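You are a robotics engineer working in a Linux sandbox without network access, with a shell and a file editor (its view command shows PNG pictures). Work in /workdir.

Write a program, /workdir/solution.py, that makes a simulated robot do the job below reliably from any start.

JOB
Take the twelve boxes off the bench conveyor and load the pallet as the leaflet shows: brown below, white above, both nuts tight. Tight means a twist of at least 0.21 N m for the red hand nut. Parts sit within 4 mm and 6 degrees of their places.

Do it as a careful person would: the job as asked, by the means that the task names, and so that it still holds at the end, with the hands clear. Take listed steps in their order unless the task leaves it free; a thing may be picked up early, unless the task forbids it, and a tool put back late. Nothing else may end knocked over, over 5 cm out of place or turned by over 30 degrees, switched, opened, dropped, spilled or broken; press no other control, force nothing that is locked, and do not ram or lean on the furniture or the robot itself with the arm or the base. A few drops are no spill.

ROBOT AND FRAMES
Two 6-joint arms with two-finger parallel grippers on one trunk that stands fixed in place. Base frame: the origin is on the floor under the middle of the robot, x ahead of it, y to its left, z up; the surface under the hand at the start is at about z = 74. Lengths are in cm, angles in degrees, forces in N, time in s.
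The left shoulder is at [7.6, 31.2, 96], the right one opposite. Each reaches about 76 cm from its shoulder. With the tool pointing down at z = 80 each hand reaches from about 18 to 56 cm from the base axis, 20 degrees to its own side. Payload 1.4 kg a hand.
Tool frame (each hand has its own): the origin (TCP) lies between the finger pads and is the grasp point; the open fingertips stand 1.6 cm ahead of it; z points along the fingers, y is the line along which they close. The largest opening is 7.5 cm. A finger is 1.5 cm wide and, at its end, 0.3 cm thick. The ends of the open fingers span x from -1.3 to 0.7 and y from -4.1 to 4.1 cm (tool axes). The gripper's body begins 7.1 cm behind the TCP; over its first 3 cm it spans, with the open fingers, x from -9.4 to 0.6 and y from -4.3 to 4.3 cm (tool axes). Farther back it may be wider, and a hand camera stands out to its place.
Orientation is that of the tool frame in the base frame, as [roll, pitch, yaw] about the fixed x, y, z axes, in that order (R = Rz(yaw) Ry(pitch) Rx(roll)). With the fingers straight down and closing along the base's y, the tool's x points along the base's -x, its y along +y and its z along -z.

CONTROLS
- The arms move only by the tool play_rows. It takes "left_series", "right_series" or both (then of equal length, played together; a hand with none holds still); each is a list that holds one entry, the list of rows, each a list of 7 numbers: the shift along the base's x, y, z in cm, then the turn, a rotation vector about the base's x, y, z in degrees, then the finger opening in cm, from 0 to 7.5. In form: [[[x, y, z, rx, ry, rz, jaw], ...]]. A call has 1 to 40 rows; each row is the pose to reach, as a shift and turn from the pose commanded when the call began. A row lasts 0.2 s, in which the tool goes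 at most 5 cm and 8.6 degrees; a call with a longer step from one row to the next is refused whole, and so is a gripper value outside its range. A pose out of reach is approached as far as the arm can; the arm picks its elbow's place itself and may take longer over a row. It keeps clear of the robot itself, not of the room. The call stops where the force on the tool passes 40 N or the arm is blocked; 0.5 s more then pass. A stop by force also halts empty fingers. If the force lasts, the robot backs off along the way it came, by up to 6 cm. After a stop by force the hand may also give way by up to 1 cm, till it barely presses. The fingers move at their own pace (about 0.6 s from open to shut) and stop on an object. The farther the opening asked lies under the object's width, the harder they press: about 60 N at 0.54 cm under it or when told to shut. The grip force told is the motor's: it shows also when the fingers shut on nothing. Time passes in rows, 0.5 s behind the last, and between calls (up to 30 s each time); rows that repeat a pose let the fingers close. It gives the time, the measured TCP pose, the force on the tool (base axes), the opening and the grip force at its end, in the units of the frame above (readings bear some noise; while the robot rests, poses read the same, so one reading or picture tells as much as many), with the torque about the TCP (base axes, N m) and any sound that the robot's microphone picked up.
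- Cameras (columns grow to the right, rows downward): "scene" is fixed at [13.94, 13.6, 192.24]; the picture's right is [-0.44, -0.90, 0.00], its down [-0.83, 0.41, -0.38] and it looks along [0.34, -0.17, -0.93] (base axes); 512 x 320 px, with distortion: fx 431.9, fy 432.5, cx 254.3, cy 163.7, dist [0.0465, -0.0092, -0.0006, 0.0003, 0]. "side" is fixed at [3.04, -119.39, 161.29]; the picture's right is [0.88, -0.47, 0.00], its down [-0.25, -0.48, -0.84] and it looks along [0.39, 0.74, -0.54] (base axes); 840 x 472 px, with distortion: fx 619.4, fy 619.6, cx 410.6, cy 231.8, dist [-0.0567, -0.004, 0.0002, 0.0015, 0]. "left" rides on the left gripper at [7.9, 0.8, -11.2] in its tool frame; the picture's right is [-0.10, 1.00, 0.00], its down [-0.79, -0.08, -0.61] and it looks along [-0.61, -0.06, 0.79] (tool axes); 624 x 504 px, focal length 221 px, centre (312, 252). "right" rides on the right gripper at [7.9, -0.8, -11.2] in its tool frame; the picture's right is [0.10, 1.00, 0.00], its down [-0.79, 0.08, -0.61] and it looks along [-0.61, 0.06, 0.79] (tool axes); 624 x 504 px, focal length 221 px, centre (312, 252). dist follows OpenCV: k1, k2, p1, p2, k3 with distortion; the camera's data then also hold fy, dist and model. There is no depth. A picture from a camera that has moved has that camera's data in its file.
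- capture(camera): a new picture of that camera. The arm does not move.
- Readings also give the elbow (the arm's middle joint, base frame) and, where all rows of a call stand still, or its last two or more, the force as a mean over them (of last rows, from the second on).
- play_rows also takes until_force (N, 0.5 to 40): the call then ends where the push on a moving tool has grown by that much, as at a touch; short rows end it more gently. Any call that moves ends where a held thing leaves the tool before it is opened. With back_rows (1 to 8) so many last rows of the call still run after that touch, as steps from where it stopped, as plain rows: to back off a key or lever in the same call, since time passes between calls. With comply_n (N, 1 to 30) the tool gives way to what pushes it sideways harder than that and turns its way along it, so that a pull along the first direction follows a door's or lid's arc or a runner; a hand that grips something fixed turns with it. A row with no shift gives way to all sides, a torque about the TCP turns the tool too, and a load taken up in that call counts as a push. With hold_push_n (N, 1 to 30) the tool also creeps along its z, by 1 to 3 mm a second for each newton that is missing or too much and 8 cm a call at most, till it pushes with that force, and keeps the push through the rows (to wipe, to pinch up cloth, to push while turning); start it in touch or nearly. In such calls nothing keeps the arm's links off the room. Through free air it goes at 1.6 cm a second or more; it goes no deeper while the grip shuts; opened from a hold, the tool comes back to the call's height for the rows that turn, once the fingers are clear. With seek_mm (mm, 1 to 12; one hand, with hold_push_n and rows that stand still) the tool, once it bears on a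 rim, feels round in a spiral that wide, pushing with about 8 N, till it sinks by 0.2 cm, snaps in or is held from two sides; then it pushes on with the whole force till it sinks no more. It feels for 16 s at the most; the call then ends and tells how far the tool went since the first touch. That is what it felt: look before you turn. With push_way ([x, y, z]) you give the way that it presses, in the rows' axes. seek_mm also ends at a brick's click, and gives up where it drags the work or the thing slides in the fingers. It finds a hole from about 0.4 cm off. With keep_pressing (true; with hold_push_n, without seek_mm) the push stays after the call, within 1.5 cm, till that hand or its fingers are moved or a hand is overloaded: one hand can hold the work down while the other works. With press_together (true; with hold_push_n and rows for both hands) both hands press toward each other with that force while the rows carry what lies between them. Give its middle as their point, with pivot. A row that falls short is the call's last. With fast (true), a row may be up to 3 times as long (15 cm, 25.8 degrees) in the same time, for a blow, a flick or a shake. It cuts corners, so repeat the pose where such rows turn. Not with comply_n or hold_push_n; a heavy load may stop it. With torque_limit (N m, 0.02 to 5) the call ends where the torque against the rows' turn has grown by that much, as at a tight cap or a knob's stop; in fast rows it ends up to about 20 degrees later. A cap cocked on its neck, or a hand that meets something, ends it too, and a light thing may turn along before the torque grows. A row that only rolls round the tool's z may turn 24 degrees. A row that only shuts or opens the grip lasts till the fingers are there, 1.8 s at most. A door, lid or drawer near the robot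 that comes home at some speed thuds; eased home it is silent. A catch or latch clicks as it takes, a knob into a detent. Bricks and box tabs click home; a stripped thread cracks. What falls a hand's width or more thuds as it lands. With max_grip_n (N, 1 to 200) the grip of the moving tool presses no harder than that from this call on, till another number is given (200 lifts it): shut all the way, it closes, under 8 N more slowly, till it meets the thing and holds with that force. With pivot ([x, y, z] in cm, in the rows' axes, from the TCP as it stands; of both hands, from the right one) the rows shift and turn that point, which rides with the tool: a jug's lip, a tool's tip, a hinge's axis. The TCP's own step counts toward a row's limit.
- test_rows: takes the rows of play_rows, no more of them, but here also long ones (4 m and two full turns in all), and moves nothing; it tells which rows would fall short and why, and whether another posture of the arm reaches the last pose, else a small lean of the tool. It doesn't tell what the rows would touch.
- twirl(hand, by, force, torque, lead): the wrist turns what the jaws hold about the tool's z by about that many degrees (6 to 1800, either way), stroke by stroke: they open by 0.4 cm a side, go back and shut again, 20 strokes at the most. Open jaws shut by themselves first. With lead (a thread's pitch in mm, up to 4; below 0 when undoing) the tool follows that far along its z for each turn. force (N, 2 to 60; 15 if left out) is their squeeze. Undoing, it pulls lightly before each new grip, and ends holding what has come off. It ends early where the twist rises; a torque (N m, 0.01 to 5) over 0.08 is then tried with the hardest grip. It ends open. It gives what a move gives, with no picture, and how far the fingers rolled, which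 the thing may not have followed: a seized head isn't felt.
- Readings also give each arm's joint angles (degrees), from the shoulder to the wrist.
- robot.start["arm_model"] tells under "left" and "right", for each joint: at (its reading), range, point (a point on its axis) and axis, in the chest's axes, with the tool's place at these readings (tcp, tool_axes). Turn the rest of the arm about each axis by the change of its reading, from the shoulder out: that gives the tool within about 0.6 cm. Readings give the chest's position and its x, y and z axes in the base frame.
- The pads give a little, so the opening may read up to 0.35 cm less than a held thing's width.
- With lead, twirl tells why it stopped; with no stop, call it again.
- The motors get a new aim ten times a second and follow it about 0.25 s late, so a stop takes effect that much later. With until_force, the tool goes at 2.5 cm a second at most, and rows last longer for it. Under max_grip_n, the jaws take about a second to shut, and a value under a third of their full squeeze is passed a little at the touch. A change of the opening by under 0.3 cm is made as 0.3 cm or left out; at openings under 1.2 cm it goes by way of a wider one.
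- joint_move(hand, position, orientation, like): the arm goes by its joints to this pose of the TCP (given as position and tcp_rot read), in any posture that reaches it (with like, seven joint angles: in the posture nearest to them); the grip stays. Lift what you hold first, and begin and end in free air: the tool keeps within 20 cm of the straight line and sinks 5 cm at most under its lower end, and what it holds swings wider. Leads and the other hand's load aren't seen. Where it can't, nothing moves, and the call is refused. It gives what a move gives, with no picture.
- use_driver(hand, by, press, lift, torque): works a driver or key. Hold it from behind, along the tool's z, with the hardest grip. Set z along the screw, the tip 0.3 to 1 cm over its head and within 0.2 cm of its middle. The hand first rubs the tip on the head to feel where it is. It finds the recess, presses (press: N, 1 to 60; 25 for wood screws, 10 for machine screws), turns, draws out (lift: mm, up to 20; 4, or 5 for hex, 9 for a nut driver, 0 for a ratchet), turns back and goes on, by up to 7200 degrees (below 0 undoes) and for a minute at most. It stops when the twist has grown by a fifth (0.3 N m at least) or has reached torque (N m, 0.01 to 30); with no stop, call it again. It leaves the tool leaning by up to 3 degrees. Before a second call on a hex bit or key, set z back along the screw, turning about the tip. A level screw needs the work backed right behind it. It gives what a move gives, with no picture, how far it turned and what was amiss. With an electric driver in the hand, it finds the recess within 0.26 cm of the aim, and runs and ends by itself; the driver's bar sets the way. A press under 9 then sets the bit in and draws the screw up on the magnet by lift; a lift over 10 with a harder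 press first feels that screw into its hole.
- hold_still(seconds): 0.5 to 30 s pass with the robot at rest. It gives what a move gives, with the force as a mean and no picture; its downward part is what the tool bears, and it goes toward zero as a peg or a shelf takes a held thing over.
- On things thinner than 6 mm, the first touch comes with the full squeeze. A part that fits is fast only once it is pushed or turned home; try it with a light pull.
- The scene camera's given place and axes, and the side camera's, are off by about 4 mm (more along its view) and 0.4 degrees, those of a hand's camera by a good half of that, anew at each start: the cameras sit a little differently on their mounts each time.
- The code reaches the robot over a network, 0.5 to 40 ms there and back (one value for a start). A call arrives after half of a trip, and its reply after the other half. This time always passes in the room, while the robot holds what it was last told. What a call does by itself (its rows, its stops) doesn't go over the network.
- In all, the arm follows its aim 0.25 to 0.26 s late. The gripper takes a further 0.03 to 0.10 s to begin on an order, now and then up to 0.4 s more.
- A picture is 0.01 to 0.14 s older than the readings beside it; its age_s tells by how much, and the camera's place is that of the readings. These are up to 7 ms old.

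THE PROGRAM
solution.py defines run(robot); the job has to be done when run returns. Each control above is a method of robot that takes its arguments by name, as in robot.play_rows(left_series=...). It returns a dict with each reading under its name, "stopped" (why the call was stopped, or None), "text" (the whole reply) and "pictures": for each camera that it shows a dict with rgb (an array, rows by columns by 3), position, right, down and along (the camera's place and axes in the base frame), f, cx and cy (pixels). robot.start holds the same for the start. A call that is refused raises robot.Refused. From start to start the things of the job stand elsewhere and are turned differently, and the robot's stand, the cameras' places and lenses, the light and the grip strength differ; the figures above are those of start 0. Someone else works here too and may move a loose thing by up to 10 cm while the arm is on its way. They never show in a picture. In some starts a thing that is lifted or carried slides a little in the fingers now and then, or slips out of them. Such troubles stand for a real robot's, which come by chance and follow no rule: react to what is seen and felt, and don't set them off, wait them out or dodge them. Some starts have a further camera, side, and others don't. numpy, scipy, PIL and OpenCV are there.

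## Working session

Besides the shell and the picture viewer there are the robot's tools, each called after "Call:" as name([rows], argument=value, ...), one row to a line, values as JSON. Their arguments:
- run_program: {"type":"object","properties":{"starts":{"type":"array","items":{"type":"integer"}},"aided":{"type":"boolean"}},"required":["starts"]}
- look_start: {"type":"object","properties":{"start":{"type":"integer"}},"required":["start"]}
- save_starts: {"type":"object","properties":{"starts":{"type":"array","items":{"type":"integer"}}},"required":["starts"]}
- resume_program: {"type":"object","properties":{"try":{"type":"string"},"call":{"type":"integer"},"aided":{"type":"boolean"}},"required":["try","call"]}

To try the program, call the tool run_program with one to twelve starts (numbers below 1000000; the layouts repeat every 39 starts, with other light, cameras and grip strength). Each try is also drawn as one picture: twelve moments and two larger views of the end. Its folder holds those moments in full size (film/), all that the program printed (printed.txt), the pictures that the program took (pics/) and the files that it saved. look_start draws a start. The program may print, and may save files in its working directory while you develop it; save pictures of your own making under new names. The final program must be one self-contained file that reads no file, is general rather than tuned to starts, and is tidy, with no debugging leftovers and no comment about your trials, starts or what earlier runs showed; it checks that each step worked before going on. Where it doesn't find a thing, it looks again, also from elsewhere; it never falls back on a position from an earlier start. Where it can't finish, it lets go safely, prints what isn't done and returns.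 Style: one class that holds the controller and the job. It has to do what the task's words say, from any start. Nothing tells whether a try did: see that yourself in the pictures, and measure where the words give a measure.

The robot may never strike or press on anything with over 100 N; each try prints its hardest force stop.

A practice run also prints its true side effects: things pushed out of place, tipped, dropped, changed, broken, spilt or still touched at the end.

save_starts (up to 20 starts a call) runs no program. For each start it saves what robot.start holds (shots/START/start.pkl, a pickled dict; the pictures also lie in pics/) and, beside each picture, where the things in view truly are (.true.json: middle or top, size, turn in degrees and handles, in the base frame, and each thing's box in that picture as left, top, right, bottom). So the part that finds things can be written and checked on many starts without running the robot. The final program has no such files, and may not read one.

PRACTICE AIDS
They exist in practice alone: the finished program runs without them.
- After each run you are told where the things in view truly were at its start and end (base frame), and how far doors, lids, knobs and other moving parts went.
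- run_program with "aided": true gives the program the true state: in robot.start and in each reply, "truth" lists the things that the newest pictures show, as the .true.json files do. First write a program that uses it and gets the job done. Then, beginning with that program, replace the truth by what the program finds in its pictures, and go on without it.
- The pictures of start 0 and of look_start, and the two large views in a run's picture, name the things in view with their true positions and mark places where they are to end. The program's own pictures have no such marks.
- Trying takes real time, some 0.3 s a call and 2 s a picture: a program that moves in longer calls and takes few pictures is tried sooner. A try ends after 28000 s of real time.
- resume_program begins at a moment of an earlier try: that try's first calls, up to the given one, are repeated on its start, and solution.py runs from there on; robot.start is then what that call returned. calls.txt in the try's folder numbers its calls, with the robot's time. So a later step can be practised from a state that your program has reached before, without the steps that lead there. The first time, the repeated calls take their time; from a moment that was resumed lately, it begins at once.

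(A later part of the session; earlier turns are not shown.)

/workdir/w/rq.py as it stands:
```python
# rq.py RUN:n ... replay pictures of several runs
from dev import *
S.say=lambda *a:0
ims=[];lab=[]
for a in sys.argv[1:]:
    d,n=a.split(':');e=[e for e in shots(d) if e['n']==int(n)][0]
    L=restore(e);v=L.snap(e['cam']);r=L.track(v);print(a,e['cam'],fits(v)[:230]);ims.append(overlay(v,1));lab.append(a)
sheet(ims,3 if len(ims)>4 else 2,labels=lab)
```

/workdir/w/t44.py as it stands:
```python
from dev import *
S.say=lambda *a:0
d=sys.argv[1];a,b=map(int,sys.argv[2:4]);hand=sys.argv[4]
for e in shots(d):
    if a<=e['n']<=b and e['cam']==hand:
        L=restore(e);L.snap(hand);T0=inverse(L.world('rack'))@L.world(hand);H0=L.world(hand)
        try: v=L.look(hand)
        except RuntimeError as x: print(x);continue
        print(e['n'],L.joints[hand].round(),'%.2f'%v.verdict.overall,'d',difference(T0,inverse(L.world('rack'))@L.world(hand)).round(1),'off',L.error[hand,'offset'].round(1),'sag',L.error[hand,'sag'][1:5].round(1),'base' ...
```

View /workdir/w/a.png

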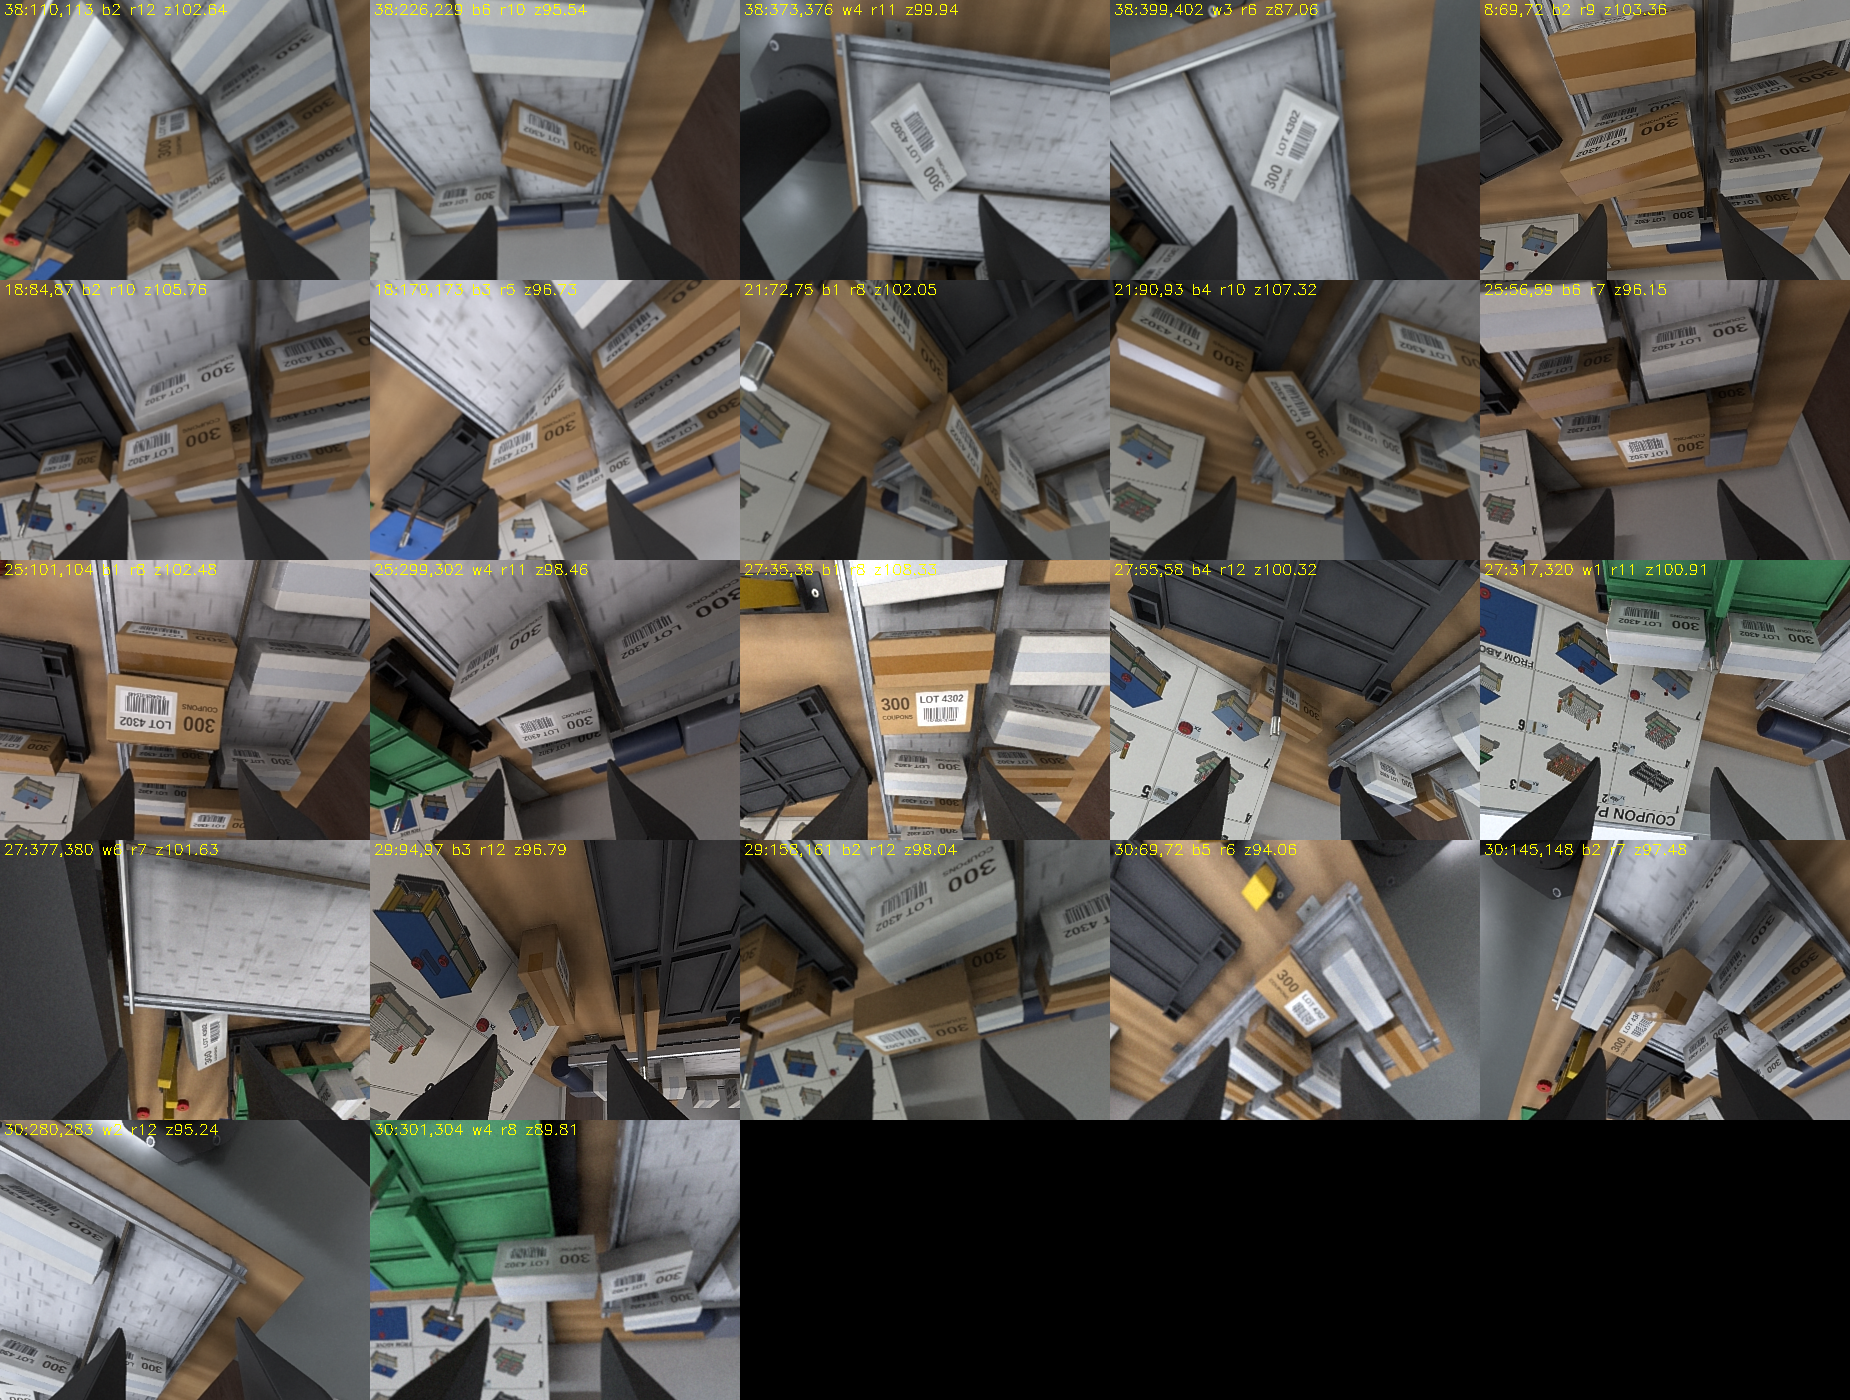

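```bash
cd /workdir/w; for s in 38 25; do echo == $s; ./lg 025_start$s 2000 | grep -E "DROP|MOVE|PRINT|search|REFIT" | grep -v "for practice" | sed 's/grip \[[^]]*\]//; s/PRINT Trouble//; s/scene camera//; s/pitch /p/; s/ open.*//' | awk '/DROP/{c=9} c-->0' | cut -c1-110; done; ./lg 025_start29 2000 | grep -B8 -A3 -m1 Trouble | cut -c1-130
```

```text
== 38
172 #102 DROP b2 12 [49.38, 6.69, 102.64]
186 #111 search  b2 .66 [-.42 -.91 -. 48.76 11.4 84.15]
195 #113 MOVE left b4 [56.48 18.86] -> pallet [-6.17 .] cost 13.31  [-.64 . -.77] p.0
218 #129 MOVE right b4 [51.81 -12.31] -> pallet [-6.17 .] cost 3.58  [-.14 . -.99] p.0
248 #146 MOVE right b2 [48.78 11.4] -> pallet [6.17 .] cost 6.18  [.77 . -.64] p.0
270 #161 MOVE left w6 [57.3 6.06] -> None [46.98 30.79] cost 7.99  [.41 . -.91] p7.0
303 #177 MOVE left b5 [62.84 6.63] -> pallet [-6.17 -5.61] cost 14.22  [.53 . -.85] p14.0
325 #193 MOVE left w5 [62.79 18.56] -> None [44.46 6.31] cost 9.67  [. . -1.] p14.0
358 #209 MOVE left b6 [68.57 18.43] -> None [36.91 18.57] cost 39.63  [. . -1.] p26.0
379 #218 DROP b6 10 [56.91, 16.42, 95.54]
391 #227 search  b6 .7 [-. -. 1. 59.77 18.37 79.24]
397 #229 MOVE right b6 [59.91 18.36] -> pallet [6.17 -5.61] cost 15.09  [-.83 . -.56] p.0
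433 #248 MOVE right plate [42.49 -57.75] -> pallet [. .] cost 5.39  [. -.28 -.96] p.0
462 #271 MOVE right w5 [44.93 5.76] -> plate [-6.17 5.61] cost 6.71  [.64 . -.77] p.0
483 #286 MOVE right w1 [37.05 6.5] -> plate [6.17 5.61] cost 9.25  [-.28 . -.96] p.0
504 #300 MOVE left w2 [42.89 18.86] -> plate [-6.17 .] cost 9.58  [.74 . -.67] p.0
536 #319 MOVE right w3 [49.43 18.67] -> plate [6.17 .] cost 12.01  [.74 . -.67] p.0
552 #323 REFIT w3 .41 [-8.5 6.93 -5.4 -6.72 -4.44 -79.13]
642 #365 DROP w4 11 [50.57, -7.43, 99.94]
656 #374 search  w3 .67 [-.73 -.59 .34 42.23 19.49 80.94]
656 #374 search  w4 .61 [.13 .99 . 56.21 -6.87 79.37]
682 #380 REFIT w4 .42 [2.2 4.22 5.42 3.26 4.08 65.08]
682 #380 MOVE right w4 [58.4 -2.65] -> plate [-6.17 -5.61] cost 12.51  [.77 . -.64] p6.99
697 #382 REFIT w4 .42 [5.64 7.34 -3.07 17.58 131.15 121.11]
697 #382 MOVE left w3 [42.26 19.46] -> None [37.37 30.42] cost 42.62  [-.53 .85 .] p.0
739 #391 DROP w3 6 [43.9, 23.67, 87.06]
751 #400 search  w3 .66 [-.62 -.78 . 43.85 22.31 80.81]
751 #400 search  w4 .61 [.04 1. -.05 64.57 .64 83.67]
764 #404 REFIT w4 .41 [-1.94 7.05 -2.81 21.63 18.68 -87.61]
764 #404 MOVE left w3 [43.75 22.19] -> None [42.7 29.47] cost 41.59  [-.53 .85 .] p.0
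810 #417 MOVE left w3 [42.94 29.23] -> plate [-6.17 -5.61] cost 44.41  [-.96 .28 .] p.0
827 #423 : w3 cannot be placed as it is held
847 #435 search  w4 .62 [.14 .99 -. 55.39 -6.8 81.37]
855 #437 REFIT w4 .44 [3.1 3.07 -.63 8.64 10.5 -85.07]
== 25
87 #48 DROP b6 7 [56.02, 18.32, 96.15]
98 #57 search  b4 .65 [1. -. .01 54.86 23.1 86.25]
98 #57 search  b6 .58 [-.47 .54 -.7 52.33 28.55 91.2]
116 #61 REFIT b6 .0 [. . . . . .]
116 #61 : b6 is not where it was
132 #66 search  b6 .54 [.02 .02 -1. 44.08 37.52 79.61]
142 #68 REFIT b6 .41 [2.19 5.65 -.06 4.02 3.32 17.1]
142 #68 MOVE left b5 [27.22 27.38] -> pallet [6.17 -5.61] cost 15.71  [-.53 . -.85] p.0
175 #83 MOVE right b1 [34.38 14.62] -> pallet [-6.17 -5.61] cost 5.63  [-.53 . -.85] p.0
201 #93 DROP b1 8 [45.97, 14.04, 102.48]
215 #102 search  b1 .7 [.8 -.02 .61 42.83 16.8 81.15]
215 #102 search  b6 .55 [.01 .04 -1. 44.12 37.49 79.59]
215 #102 search  w3 .54 [.1 .82 -.57 31.24 11.05 86.33]
236 #104 REFIT b1 .15 [. . . . . .]
236 #104 : b1 is not where it was
252 #109 search  b1 .7 [.84 -.03 .54 42.8 17.11 80.92]
262 #111 REFIT b1 .37 [-9.44 -7.92 3.71 56.09 23.79 25.02]
262 #111 MOVE right b3 [52.89 15.44] -> pallet [-6.17 -5.61] cost 12.68  [.74 . -.67] p7.0
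714 #291 DROP w4 11 [50.85, 11.47, 98.46]
726 #300 search  w4 .71 [-.98 .22 . 57.22 14.6 80.73]
734 #302 REFIT w4 .6 [-9.56 .25 -1.76 10.69 88.81 9.51]
734 #302 MOVE left w6 [40.08 27.58] -> plate [6.17 -5.61] cost 11.87  [-.64 . -.77] p.0
761 #318 MOVE right w4 [47.74 14.67] -> plate [-6.17 -5.61] cost 12.02  [.64 . -.77] p7.0
779 #322 REFIT w4 .59 [-.03 -.09 -.13 -1.61 .46 -.11]
799 #336 MOVE left w5 [52.94 27.54] -> plate [6.17 .] cost 8.42  [-.64 . -.77] p.0
828 #352 MOVE right w1 [60.22 14.87] -> plate [-6.17 .] cost 48.93  [.83 . -.56] p31.99
856 #359 : something is in the way of the right fingers
121 #64 settled [-.11 -.16 1. -.32 .3 -.16]
122 #65 down [-.57 -.06 -.48 -.41 .77 .17]
125 #69 look {'b1': [109, .57]} bad []
125 #69 sits True [.1 -.11 -. .19 .15 .54]
125 #69 MOVE right b3 [44.75 11.] -> pallet [6.17 5.61] cost 3.21 grip [-.42 . 4.38] [.53 . -.85] pitch .0 open 5.8
130 #71 REALIGN 0 .22 True
130 #71 REALIGN .3 .23 True
130 #71 REALIGN .6 .28 False
130 #71 PRINT Trouble: the right camera does not see what it should
146 #79 MOVE right b3 [44.75 11.04] -> pallet [6.17 5.61] cost 5.15 grip [-.59 . 4.24] [.74 . -.67] pitch .0 open 5.8
155 #81 REALIGN 0 .18 True
155 #81 REALIGN .3 .25 False
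```

```bash
cd /workdir/w; grep -H "does not see" ../runs/025_*/log.txt | sed 's/.*start//; s/PRINT.*//' | tr '\n' ' '; python rq.py 025_start29:71 025_start29:81 $(grep -H "does not see" ../runs/025_start{38,18,30}/log.txt | sed 's/.*runs\///; s/\/log.txt:[0-9]* #/:/; s/ PRINT.*//' | head -4) | cut -c1-200; python t44.py 025_start29 0 100 right | sed 's/  */ /g'
```

```text
18/log.txt:213 #99  18/log.txt:513 #205  29/log.txt:130 #71  30/log.txt:922 #397  30/log.txt:946 #407  30/log.txt:970 #417  30/log.txt:993 #427  38/log.txt:880 #441  025_start29:71 right brown4:316/.25/.82 white1:299/.18/.99 white3:235/.07/.81 brown3:183/.04/.83 white5:103/.16/.94 brown6:90/.10/.83 white6:69/.11/.80 brown2:61/.19/.94 white2:43/.36/.93 white4:27/.1
025_start29:81 right brown4:278/.04/.85 white1:274/.16/1.00 white3:267/.11/.91 brown3:173/.33/.89 white5:95/.24/.97 brown2:94/.23/.95 brown6:75/.24/.99 white6:72/.17/.92 white4:57/.22/.83 brown5:44/.3
025_start38:441 left white5:325/.20/.99 plate:201/.04/.04 white2:176/.30/.68 white4:176/.24/.98 pallet:116/.17/.61 brown3:30/.02/.06 white1:20/.36/.98 conveyor:393/.37/.92
025_start18:99 right white1:213/.67/.99 brown2:181/.07/.32 brown1:121/.73/.99 white6:121/.10/.89 white3:96/.02/.00 white4:68/.01/.00 brown6:61/.70/.92 brown3:46/.29/1.00 brown5:6/.07/.08 conveyor:504/
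025_start18:205 right white5:146/.30/.98 brown2:145/.15/.27 white4:136/.38/1.00 white3:126/.56/.87 white6:124/.08/.94 brown5:103/.11/.14 white1:91/.03/.99 brown3:61/.12/.82 conveyor:334/.34/.88
025_start30:397 right white3:151/.07/.74 white2:137/.09/.59 conveyor:661/.58/.88
14 [ 16. 30. 81. 65. 10. -68.] 0.62 d [-0.4 -0.8 -0.2 -3. 3.5 0.2] off [ 0. 0.1 0.1 3.7 -1.9 -0.2] sag [-0.1 -0.1 -0.1 -0. ] base [0.7 0.1 0.1]
16 [ -4. 25. 90. 56. 4. -24.] 0.53 d [ 0.1 0. 0.1 -0.1 -0.2 0.3] off [ 0.1 0.1 0.1 3.5 -1.5 -0.3] sag [-0.1 -0.1 0.2 -0. ] base [ 0.9 -0.8 -0. ]
21 [ 6. 32. 113. 35. 17. 78.] 0.62 d [-0.3 -0.6 -0. -0.5 0.1 -0. ] off [ 0. 0.1 0.2 3.7 -1.9 -0.3] sag [-0.1 -0.1 0.2 -0. ] base [ 0.8 -1.2 0. ]
25 [ 7. 33. 111. 36. 18. 77.] 0.64 d [ 0.2 0.1 -0.1 -0. -0.2 0. ] off [ 0.3 0. 0.2 3.6 -1.9 0.2] sag [-0.1 -0.1 0.4 -0.1] base [ 1.1 -1.4 -0.2]
27 [-39. 41. 101. 37. -13. -77.] 0.62 d [ 0.1 0.7 -0.3 0.8 -0.5 0. ] off [ 0.2 0. 1.1 3.1 -1.5 0. ] sag [-0.2 -0.6 0. -0.2] base [ 2.7 -1.2 -0.4]
32 [-40. 39. 98. 41. -13. -79.] 0.53 d [ 0. 0. 0. -0.1 0. 0. ] off [ 0.2 -0.1 1.1 3. -1.5 0. ] sag [-0.1 -0.7 0.1 -0.2] base [ 2.7 -1.2 -0.4]
34 [ 9. 28. 107. 38. 1. -80.] 0.65 d [-0. 0.1 -0. 0.1 0.2 0.1] off [ 0.2 0.1 0.9 3.1 -1.6 -0. ] sag [-0.1 -0.5 -0.7 -0.3] base [ 2.2 -1. -0.2]
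56 [ 52. 53. 49. 60. 11. -33.] 0.59 d [-0.2 -0.1 0.3 -0.2 -0. 0. ] off [ 0.3 0. 0.9 3.6 -1.7 -0. ] sag [ 0.1 -0.4 -1.8 -0.3] base [ 2.3 -0.9 -0.4]
60 [ 52. 53. 50. 59. 11. -33.] 0.59 d [-0.1 0.1 -0.1 -0.2 -0. 0.3] off [ 0.3 0.1 0.9 3.5 -1.6 -0. ] sag [ 0.1 -0.4 -1.9 -0.3] base [ 2.4 -1. -0.3]
62 [ 20. 66. 36. 69. 16. -66.] 0.59 d [-0.8 -0.1 -0.3 -0. -0.1 0. ] off [ 0.3 0.1 0.8 3.5 -1.6 -0. ] sag [ 0. -0.4 -1.9 -0.3] base [ 1.7 -1.1 -0.7]
69 [ 20. 66. 30. 72. 17. -67.] 0.50 d [-0.2 -0.2 -0. -0.2 0.1 0.2] off [ 0.3 -0.1 0.6 4.1 -1.6 -0.2] sag [-0. -0.3 -2.3 -0.3] base [ 1.8 -1.2 -1. ]
the right camera does not see what it should
81 [ 39. 45. 74. 20. 37. -38.] 0.55 d [ 0.9 0.3 0.3 0. -0.1 -0.1] off [ 0.2 -0.1 0.6 4. -1.7 -0.2] sag [-0. -0.3 -2.2 -0.3] base [ 2.6 -0.8 -0.7]
85 [ 39. 44. 79. 18. 36. -37.] 0.53 d [-0. -0.1 -0.1 -0.1 0.1 -0.2] off [ 0.3 0. 0.8 3.6 -1.9 -0. ] sag [-0. -0.4 -2.2 -0.3] base [ 2.5 -0.9 -0.6]
97 [ 0. 52. 50. 54. 32. -55.] 0.55 d [-0.2 -0.2 -0. 0.2 -0. 0. ] off [-0.1 0.2 0.6 3.8 -1.6 -0.4] sag [-0.1 -0.3 -2.4 -0.4] base [ 2.4 -0.7 -0.6]
99 [ 2. 73. 35. 57. 24. 102.] 0.55 d [-0.5 0.1 -0. -0.5 1.5 0.2] off [ 0. 0.2 0.6 5.4 -2. -0.5] sag [-0.1 -0.3 -2.3 -0.4] base [ 2.4 -0.6 -0.4]
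```

```bash
cd /workdir/src; wc -l *.py; cat build.sh; cat p1_geometry.py p2_parts.py
```

```text
    10 _res.py
    43 devtail.py
    14 drop.py
   182 p1_geometry.py
   154 p2_parts.py
   245 p3_vision.py
   443 p4_model.py
   164 p5_move.py
   158 p6_plan.py
   257 p7_hands.py
    76 p8_pallet.py
    59 p8a_nuts.py
   102 p9_job.py
    10 x1.py
     2 x2.py
     2 x3.py
    11 x4.py
    17 x5.py
  1949 total
#!/bin/sh
# build.sh [experiment.py]: dev build; build.sh final: clean build
cd /workdir/src
if [ "$1" = final ]; then cat p[0-9]*.py | grep -v '# DEV$' > ../solution.py; else cat p[0-9]*.py devtail.py ${1:-x_all.py} > ../solution.py; fi
python -c "import ast;ast.parse(open('/workdir/solution.py').read())" && wc -l ../solution.py
"""Load the coupon pallet: brown boxes, layer plate, white boxes, corner posts, lid and hand nuts.

The program keeps a 3-D model of the bench. Every picture is compared with a drawing of that model,
and a Kalman filter corrects the poses of the parts together with the errors of arms and cameras.
Grips and paths are planned in the model; each step is checked by sight and by where the hand rests.

Lengths are in cm, angles in degrees. A pose is a 4 x 4 matrix; most helpers take stacks of them.
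"""
from collections import Counter
from contextlib import suppress
from itertools import product
from types import SimpleNamespace as Record

import cv2
import numpy as np
from numpy.linalg import norm, solve
from scipy.sparse.csgraph import dijkstra
from scipy.spatial.transform import Rotation

# ------------------------------------------------------------------------------------------ poses


def vector(x, y, z):
    return np.stack(np.broadcast_arrays(x, y, z), -1).astype(float)


def pose(R=np.eye(3), p=(0, 0, 0)):
    T = np.zeros(np.broadcast_shapes(np.shape(R)[:-2], np.shape(p)[:-1]) + (4, 4))
    T[..., :3, :3], T[..., :3, 3], T[..., 3, 3] = R, p, 1
    return T


def shift(x=0, y=0, z=0):
    return pose(p=vector(x, y, z))


def spin(x=0, y=0, z=0):
    v = vector(x, y, z)
    return pose(Rotation.from_rotvec(v.reshape(-1, 3), degrees=True).as_matrix().reshape(*v.shape, 3))


def inverse(T):
    R = np.swapaxes(T[..., :3, :3], -1, -2)
    return pose(R, -(R @ T[..., :3, 3:])[..., 0])


def carry(T, points):
    """Points given in the frame T, in the frame that T is given in."""
    return points @ np.swapaxes(T[..., :3, :3], -1, -2) + T[..., None, :3, 3]


def difference(A, B):
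    """Shift and rotation vector that lead from pose A to pose B, in the outer axes."""
    R = B[..., :3, :3] @ np.swapaxes(A[..., :3, :3], -1, -2)
    turn = Rotation.from_matrix(R.reshape(-1, 3, 3)).as_rotvec(degrees=True).reshape(R.shape[:-1])
    return np.concatenate([B[..., :3, 3] - A[..., :3, 3], turn], -1)


def moved(T, step):
    """The pose T after a shift and turn such as difference gives."""
    turn = spin(step[..., 3], step[..., 4], step[..., 5])
    return pose((turn @ T)[..., :3, :3], T[..., :3, 3] + step[..., :3])


def nearest(poses, T):
    """Of several poses, the one that is turned most like T."""
    return poses[norm(difference(poses, T)[:, 3:], axis=1).argmin()]


def twist_basis(T):
    """Matrix from a small motion of the frame T, in its own axes, to that motion about the origin."""
    R = T[:3, :3]
    return np.block([[R, np.radians(np.cross(T[:3, 3], R.T).T)], [0 * R, R]])


def heading(v):
    return np.degrees(np.arctan2(v[..., 1], v[..., 0]))


def levelled(T):
    """The pose T, turned so that its most upright axis is plumb."""
    k = np.abs(T[2, :3]).argmax()
    axis = np.cross(T[:3, k] * np.sign(T[2, k]), (0, 0, 1))
    return moved(T, np.r_[0, 0, 0, np.degrees(axis) / np.sinc(np.arcsin(norm(axis)) / np.pi)])


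# ------------------------------------------------------------------------------------------- arms

SIDE = {"left": 1, "right": -1}
OTHER = {"left": "right", "right": "left"}
SHOULDER = {hand: np.array([6, 30 * side, 96.0]) for hand, side in SIDE.items()}
SHOULDER_OUT, UPPER_ARM, FOREARM, WRIST_LINK, FOREARM_BEND = 2.0, 26.4, 25.224, 7.4, np.radians(13.761)
WRIST_TO_TCP = np.array([4.4, 0, 16.63])
# Joints: swing, shoulder, elbow, wrist pitch, wrist yaw, roll.
JOINT_MIN = np.array([-120, -60, 26, -86, -84, -115.0])
JOINT_MAX = np.array([120, 115, 165, 86, 84, 115.0])
REST = {hand: np.array([92 * side, -15, 100, 75, 0, 0]) for hand, side in SIDE.items()}
FRICTION_LAG = np.array([0.18, 0.38, 0.08, 0.22, 0.2, 0.23])
FULL_OPENING, EMPTY = 7.5, 0.7    # fingers that shut farther than EMPTY hold nothing
CAMERA_PLACE, CAMERA_SLANT = np.array([7.9, 0, -11.2]), 17    # slant: from the fingers to mid-picture
DOWN = pose(np.diag([-1.0, 1, -1]))


def arm_links(hand, joints):
    """The tool's pose, and the middles of the wrist motors and of stretches of the two long links."""
    swing, shoulder, elbow, pitch, yaw, roll = np.moveaxis(np.radians(joints), -1, 0)[..., None]
    out = np.concatenate([np.cos(swing), np.sin(swing), 0 * swing], -1)
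    across = np.cross((0, 0, 1), out)
    upper, fore, link = (np.sin(a) * out + np.cos(a) * (0, 0, 1) for a in
                         (shoulder, shoulder + elbow - FOREARM_BEND, shoulder + elbow + pitch))
    at_elbow = SHOULDER[hand] + SHOULDER_OUT * out + UPPER_ARM * upper
    at_wrist = at_elbow + FOREARM * fore + WRIST_LINK * link
    z, top = np.cos(yaw) * link + np.sin(yaw) * across, np.cross(link, across)
    x = np.sin(roll) * np.cross(top, z) - np.cos(roll) * top
    R = np.stack([x, np.cross(z, x), z], -1)
    middles = [at_wrist + 5.4 * top] + [at_elbow + k * FOREARM * fore for k in (1, 0.8, 0.6, 0.4, 0.2)]
    middles += [at_elbow - k * UPPER_ARM * upper for k in (0, 0.25, 0.5)]
    return pose(R, at_wrist + R @ WRIST_TO_TCP), np.stack(middles, -2)


def forward(hand, joints):
    return arm_links(hand, joints)[0]


def backward(hand, T):
    """Joint angles for the tool pose T; NaN where it is out of reach."""
    wrist = T[..., :3, 3] - T[..., :3, :3] @ WRIST_TO_TCP - SHOULDER[hand]
    swing = np.arctan2(wrist[..., 1], wrist[..., 0])
    cos, sin = np.cos(swing)[..., None], np.sin(swing)[..., None]
    out, up = cos * T[..., 0, :3] + sin * T[..., 1, :3], T[..., 2, :3]
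    across = cos * T[..., 1, :3] - sin * T[..., 0, :3]
    rise = np.arctan2(up[..., 2], out[..., 2])
    top = np.cos(rise)[..., None] * up - np.sin(rise)[..., None] * out
    reach = norm(wrist[..., :2], axis=-1) - SHOULDER_OUT - WRIST_LINK * np.cos(rise)
    height = wrist[..., 2] - WRIST_LINK * np.sin(rise)
    straight = (reach ** 2 + height ** 2 - UPPER_ARM ** 2 - FOREARM ** 2) / (2 * UPPER_ARM * FOREARM)
    bend = np.arccos(np.where(np.abs(straight) < 1, straight, np.nan))
    shoulder = np.arctan2(reach, height) - np.arctan2(FOREARM * np.sin(bend), UPPER_ARM + FOREARM * straight)
    elbow = bend + FOREARM_BEND
    yaw, roll = np.arcsin(across[..., 2].clip(-1, 1)), np.arctan2(top[..., 1], -top[..., 0])
    return np.degrees(np.stack([swing, shoulder, elbow, np.pi / 2 - shoulder - elbow - rise, yaw, roll], -1))


def jacobian(hand, joints):
    """Shift and turn of the tool, in base axes, per degree of each joint."""
    return difference(forward(hand, joints), forward(hand, joints + 0.01 * np.eye(6))).T / 0.01


def gravity_load(hand, joints):
    """How hard the gripper's weight bears on each joint, as a lever in units of 30 cm."""
    nudged = np.asarray(joints)[..., None, :] + np.vstack([np.zeros(6), np.eye(6)])
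    height = forward(hand, nudged)[..., 2, :] @ (-4.4, 0, -13, 1)
    return np.degrees(height[..., 1:] - height[..., :1]) / 30


def strain(joints):
    """Cost of a posture: it grows toward the ends of the joints' ranges and is infinite beyond."""
    room = np.minimum((joints - JOINT_MIN) / (1, 1, 2, 1, 1, 1), JOINT_MAX - joints)
    return np.where(room > 0, 4 / (1 + room.clip(0) / 5) ** 2, np.inf).sum(-1)


# Sections of a finger in the tool frame: z, back edge x, thickness. Its front edge is at x = 0.78.
FINGER = ((1.62, -0.5, 0.26), (0.8, -1.1, 0.4), (0, -1.7, 0.5), (-1, -2.7, 0.62), (-2, -3.7, 0.85),
          (-3, -4.9, 1.15), (-4.2, -7, 1.7), (-5.7, -9.4, 2.3))
FINGERTIPS_DOWN = DOWN @ shift(z=-FINGER[0][0])
# Spheres (x, y, z, radius) that fill the gripper's body, its motor, and the camera on its stick.
GRIPPER_BODY = np.array(
    [(x, y, -7.4, 1.3) for x in np.linspace(-8, -0.6, 5) for y in (-3.1, -1, 1, 3.1)]
    + [(-4.4, 0, z, 3) for z in (-10, -12.5, -15, -17.3)] + [(-8.2, 0, -9.5, 1.7), (8.5, 0, -12, 1.5)]
    + [(x, 0, -12, 0.45) for x in range(-1, 7)])


def gripper_spheres(hand, opening):
    """Spheres in the tool frame that fill the gripper; those far from the tips get a safety margin."""
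    fingers = [(x, side * (opening + t) / 2, min(z, 1.5), t / 2) for z, back, t in FINGER for side in (-1, 1)
               for x in np.linspace(back + t / 2, 0.78 - t / 2, int(1.9 + (0.78 - back - t) / max(t, 0.8)))]
    spheres = np.vstack([fingers, GRIPPER_BODY])
    spheres[:, 1] += 0.1 * SIDE[hand] * spheres[:, 0] * (spheres[:, 2] == -12)
    spheres[:, 3] += np.interp(-spheres[:, 2], (0, 4, 7, 12), (0, 0.2, 0.6, 1.4))
    return spheres


# ------------------------------------------------------------------------------------------ parts
# A part's frame lies in the middle of its foot, with x along its length and z up.

BENCH_TOP = 74.0
BOX, POST, NUT = (10, 3.6, 5.4), (1.6, 1.6, 11.3), (3.08, 3.08, 1.65)
SIZE = {"brown": BOX, "white": BOX, "post": POST, "nut": NUT,
        "pallet": (28.4, 16.4, 2.05), "plate": (23.5, 16.05, 0.32), "lid": (28.45, 16.45, 0.33)}
HANDLE = {"plate": (1.1, 5.5, 3.4), "lid": (7.05, 1.3, 2.7)}
DECK, POCKET_DEPTH, SOCKET_DEPTH, ROD_TOP, BELT = 2.05, 0.57, 1.6, 15.55, 5.0
PLATE_LEVEL, LID_LEVEL, NUT_LEVEL = 7.55, 13.53, 13.9
THREAD_RUN = 0.72    # a nut that is dropped on a rod rests this far above the lid
POCKETS = [(u, v) for v in (5.61, 0, -5.61) for u in (-6.17, 6.17)]
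SOCKETS = [(u, v) for v in (6.61, -6.61) for u in (-12.94, 12.94)]
RODS = [(0, 5.61), (0, -5.61)]
RACK_SLOTS = [(0, v) for v in (7.8, 2.6, -2.6, -7.8)]
# What belongs to the bench, as seen from the post rack that is bolted to it.
FURNITURE = {"bench": (23.6, -6), "conveyor": (14.68, 27.6), "leaflet": (34.6, -16.1)}
BENCH_SIZE, BELT_SIZE = (63, 115), (40, 24.3)

PAINTS = {
    "void": (105, 105, 102), "bench": (148, 119, 88), "pallet": (58, 58, 59), "plate": (78, 148, 105),
    "lid": (71, 107, 175), "post": (235, 195, 55), "nut": (175, 48, 53), "brass": (190, 150, 80),
    "bore": (38, 26, 8), "brown": (164, 133, 99), "brown tape": (140, 98, 56), "white": (202, 200, 200),
    "white tape": (180, 183, 190), "steel": (110, 97, 92), "thread": (290, 285, 280), "belt": (112, 110, 112),
    "alloy": (135, 133, 135), "motor": (55, 58, 80), "card": (170, 168, 160), "hole": (100, 82, 70),
    "label": (190, 190, 190)}
SHADE = 0.5    # brightness of an upright face, as against a level one
GLARE = {"nut": 100}    # how much white a highlight may add to a glossy paint
# Paints that mirror, or often lie in shadow.
ANY_COLOUR = ["void", "brown tape", "white tape", "steel", "thread", "brass", "bore", "hole", "belt", "bench", "card"]


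def rectangle(x, y, a, b, z):
    return vector(x + a / 2 * np.array([-1, 1, 1, -1]), y + b / 2 * np.array([-1, -1, 1, 1]), z)


def circle(x, y, radius, z, corners=12):
    angles = np.arange(corners) * 2 * np.pi / corners
    radius *= 2 / (1 + np.cos(np.pi / corners))
    return vector(x + radius * np.cos(angles), y + radius * np.sin(angles), z)


def loft(lower, upper, paint):
    """Faces (corners, paint) of the solid between two outlines: top, bottom, then the sides."""
    sides = [np.array([lower[i - 1], lower[i], upper[i], upper[i - 1]]) for i in range(len(lower))]
    return [(corners, paint) for corners in [upper, lower[::-1]] + sides]


def block(x, y, a, b, low, high, paint):
    return loft(rectangle(x, y, a, b, low), rectangle(x, y, a, b, high), paint)


def cylinder(x, y, radius, low, high, paint, corners=8):
    return loft(circle(x, y, radius, low, corners), circle(x, y, radius, high, corners), paint)


def fence(x, y, a, b, low, high, wall, chamfer, paint):
    """Faces of a wall round an a x b opening, chamfered on the inside."""
    outlines = [rectangle(x, y, a + 2 * out, b + 2 * out, z) for out, z in
                ((wall, low), (wall, high), (chamfer, high), (0, high - chamfer), (0, low))]
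    return [face for lower, upper in zip(outlines, outlines[1:]) for face in loft(lower, upper, paint)[2:]]


def mesh(faces):
    """Faces packed for drawing. Those of one paint in one plane, or round one cylinder, form a surface."""
    normals = np.array([np.cross(corners, np.roll(corners, -1, 0)).sum(0) for corners, _ in faces])
    normals /= norm(normals, axis=1, keepdims=True)
    offsets = np.array([corners[0] @ n for (corners, _), n in zip(faces, normals)])
    surfaces = {}
    planes = np.c_[normals, offsets].round(2)
    planes[[paint in ("steel", "thread", "nut") for _, paint in faces] & (planes[:, 2] == 0)] = 0
    surface = [surfaces.setdefault((paint, *plane), len(surfaces)) for (_, paint), plane in zip(faces, planes)]
    return Record(points=np.vstack([corners for corners, _ in faces]), normals=normals, offsets=offsets,
                  first=np.cumsum([0] + [len(corners) for corners, _ in faces]), surface=surface,
                  paints=[s[0] for s in surfaces], facing=np.array([s[1:4] for s in surfaces]))


def body(kind):
    """The main solid of a part, by which it is searched for."""
    if kind == "rack":
        return [face for slot in RACK_SLOTS for face in block(*slot, *POST[:2], 0.5, 0.5 + POST[2], "post")]
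    if kind == "nut":
        return cylinder(0, 0, NUT[0] / 2, 0, NUT[2], kind, 16)
    return block(0, 0, *SIZE[kind][:2], 1.5 if kind == "pallet" else 0, SIZE[kind][2], kind)


def build_meshes(pockets):
    faces = {kind: body(kind) for kind in SIZE}
    for kind in ("brown", "white"):
        tape = block(0, 0, BOX[0] + 0.02, 1.4, BOX[2] - 2.05, BOX[2] + 0.01, kind + " tape")
        faces[kind] += [tape[0], tape[2], tape[4]]
    label = block(1.75, 0, 5.2, BOX[1] + 0.02, 0.93, 4.46, "label")[3][0]
    faces["brown"] += [(carry(spin(z=turn), label), "label") for turn in (0, 180)]
    for kind in ("pallet", "plate"):
        for pocket in pockets:
            faces[kind] += fence(*pocket, 10.33, 3.92, SIZE[kind][2], SIZE[kind][2] + POCKET_DEPTH, 0.38, 0.21, kind)
    for kind, (a, b, top) in HANDLE.items():
        faces[kind] += block(0, 0, a, b, SIZE[kind][2], top, kind)
        faces[kind] += [(circle(*rod, 0.55, SIZE[kind][2] + 0.01), "hole") for rod in RODS]
    for u in (-12.8, 0, 12.8):
        faces["pallet"] += block(u, 0, 2.8, 16.3, 0, 1.5, "pallet")
    for socket in SOCKETS:
        faces["pallet"] += fence(*socket, 1.72, 1.72, DECK, DECK + SOCKET_DEPTH, 0.28, 0.11, "pallet")
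    for rod in RODS:
        faces["pallet"] += cylinder(*rod, 0.38, DECK, ROD_TOP - 2.05, "steel")
        faces["pallet"] += cylinder(*rod, 0.38, ROD_TOP - 2.05, ROD_TOP, "thread")
    faces["nut"] += [(circle(0, 0, 0.66, NUT[2] + 0.01), "brass"), (circle(0, 0, 0.45, NUT[2] + 0.02), "bore")]
    faces["rack"] = block(0, 0, 3.2, 21.6, 0, 0.4, "pallet")
    for slot in RACK_SLOTS:
        faces["rack"] += fence(*slot, 1.7, 1.7, 0.4, 2.12, 0.45, 0.11, "pallet")
    faces["conveyor"] = block(0, 0, 42.4, BELT_SIZE[1], 1, BELT, "belt")
    for solid, paint in zip(SOLIDS["conveyor"][1:], ("alloy", "alloy", "alloy", "steel", "alloy", "motor")):
        faces["conveyor"] += block(*solid, paint)
    faces["bench"] = [(rectangle(0, 0, *BENCH_SIZE, 0), "bench")]
    faces["leaflet"] = [(np.array([(0, 21, 0), (0, -21, 0), (14.8, -21, 26.3), (14.8, 21, 26.3)]), "card")]
    return {kind: mesh(kind_faces) for kind, kind_faces in faces.items()}


# Blocks (x, y, length, width, bottom, top) that the arms keep clear of.
SOLIDS = {kind: [(0, 0, a, b, 0, c)] for kind, (a, b, c) in SIZE.items()}
SOLIDS["pallet"] += [(0, 0, 23.4, 15.9, 0, DECK + POCKET_DEPTH)] + [(*rod, 0.7, 0.7, 0, ROD_TOP) for rod in RODS]
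SOLIDS["pallet"] += [(*socket, 2.28, 2.28, 0, DECK + SOCKET_DEPTH) for socket in SOCKETS]
SOLIDS["plate"] = [(0, 0, *SIZE["plate"][:2], 0, 0.9), (0, 0, *HANDLE["plate"][:2], 0, HANDLE["plate"][2])]
SOLIDS["lid"] += [(0, 0, *HANDLE["lid"][:2], 0, HANDLE["lid"][2])]
SOLIDS["rack"] = [(0, 0, 3.2, 21.6, 0, 0.4), (0, 0, 2.6, 18.2, 0, 2.12)]
SOLIDS["conveyor"] = [(0, 0, 43.4, 27.2, 0, BELT), (0, 12.88, 43.4, 1.44, 0.5, 5.2), (0, -12.88, 43.4, 1.44, 0.5, 5.2),
                      (-20, 0, 0.3, 27.2, BELT, 7.4), (0, 0, 40, 0.3, BELT, 6.44),
                      (25.2, 10.6, 6.6, 6.4, 0, 7), (25, 0, 5, 15, 1, 6)]
SOLIDS["bench"] = [(0, 0, BENCH_SIZE[0], 3 * BENCH_SIZE[1], -20, 0)]
SOLIDS["leaflet"] = [(10 + 1.12 * k, 0, 20, 42, 0, 2 * k + 2) for k in range(13)]
SOLIDS["trunk"] = [(0, 0, 32.6, 90, 60, 85.3), (0, 0, 23.5, 70, 60, 98), (0, 0, 24, 24, 0, 170)]
MESHES, FAR_MESHES = build_meshes(POCKETS), build_meshes([])    # from afar the pockets do not show


def clearance(points, radii, solids):
    """Smallest gap between spheres (along the last axis but one) and blocks; at most about 6 cm."""
    flat = np.ascontiguousarray(points.reshape(-1, 3).T, np.float32)
    middle, extent = (flat.max(1) + flat.min(1)) / 2, np.ptp(flat, axis=1) / 2
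    gap = np.full(flat.shape[1], 10, np.float32)
    for R, p, half in solids:
        if (np.abs(R @ middle + p[:, 0]) - np.abs(R) @ extent - half[:, 0]).max() < 6:
            out = np.abs(R @ flat + p) - half
            gap = np.minimum(gap, np.sqrt((out.clip(0) ** 2).sum(0)) + np.minimum(out.max(0), 0))
    return (gap.reshape(points.shape[:-1]) - radii).min(-1)


def hull_points(kind, spacing=1.3):
    """A grid of points on the outside of a part's main block."""
    a, b, c = SIZE[kind]
    axes = [np.linspace(-0.5, 0.5, int(length / spacing + 1.7)) for length in (a, b, c)]
    grid = vector(*np.meshgrid(*axes)).reshape(-1, 3)
    return (grid[np.abs(grid).max(1) == 0.5] + (0, 0, 0.5)) * (a, b, c)
```

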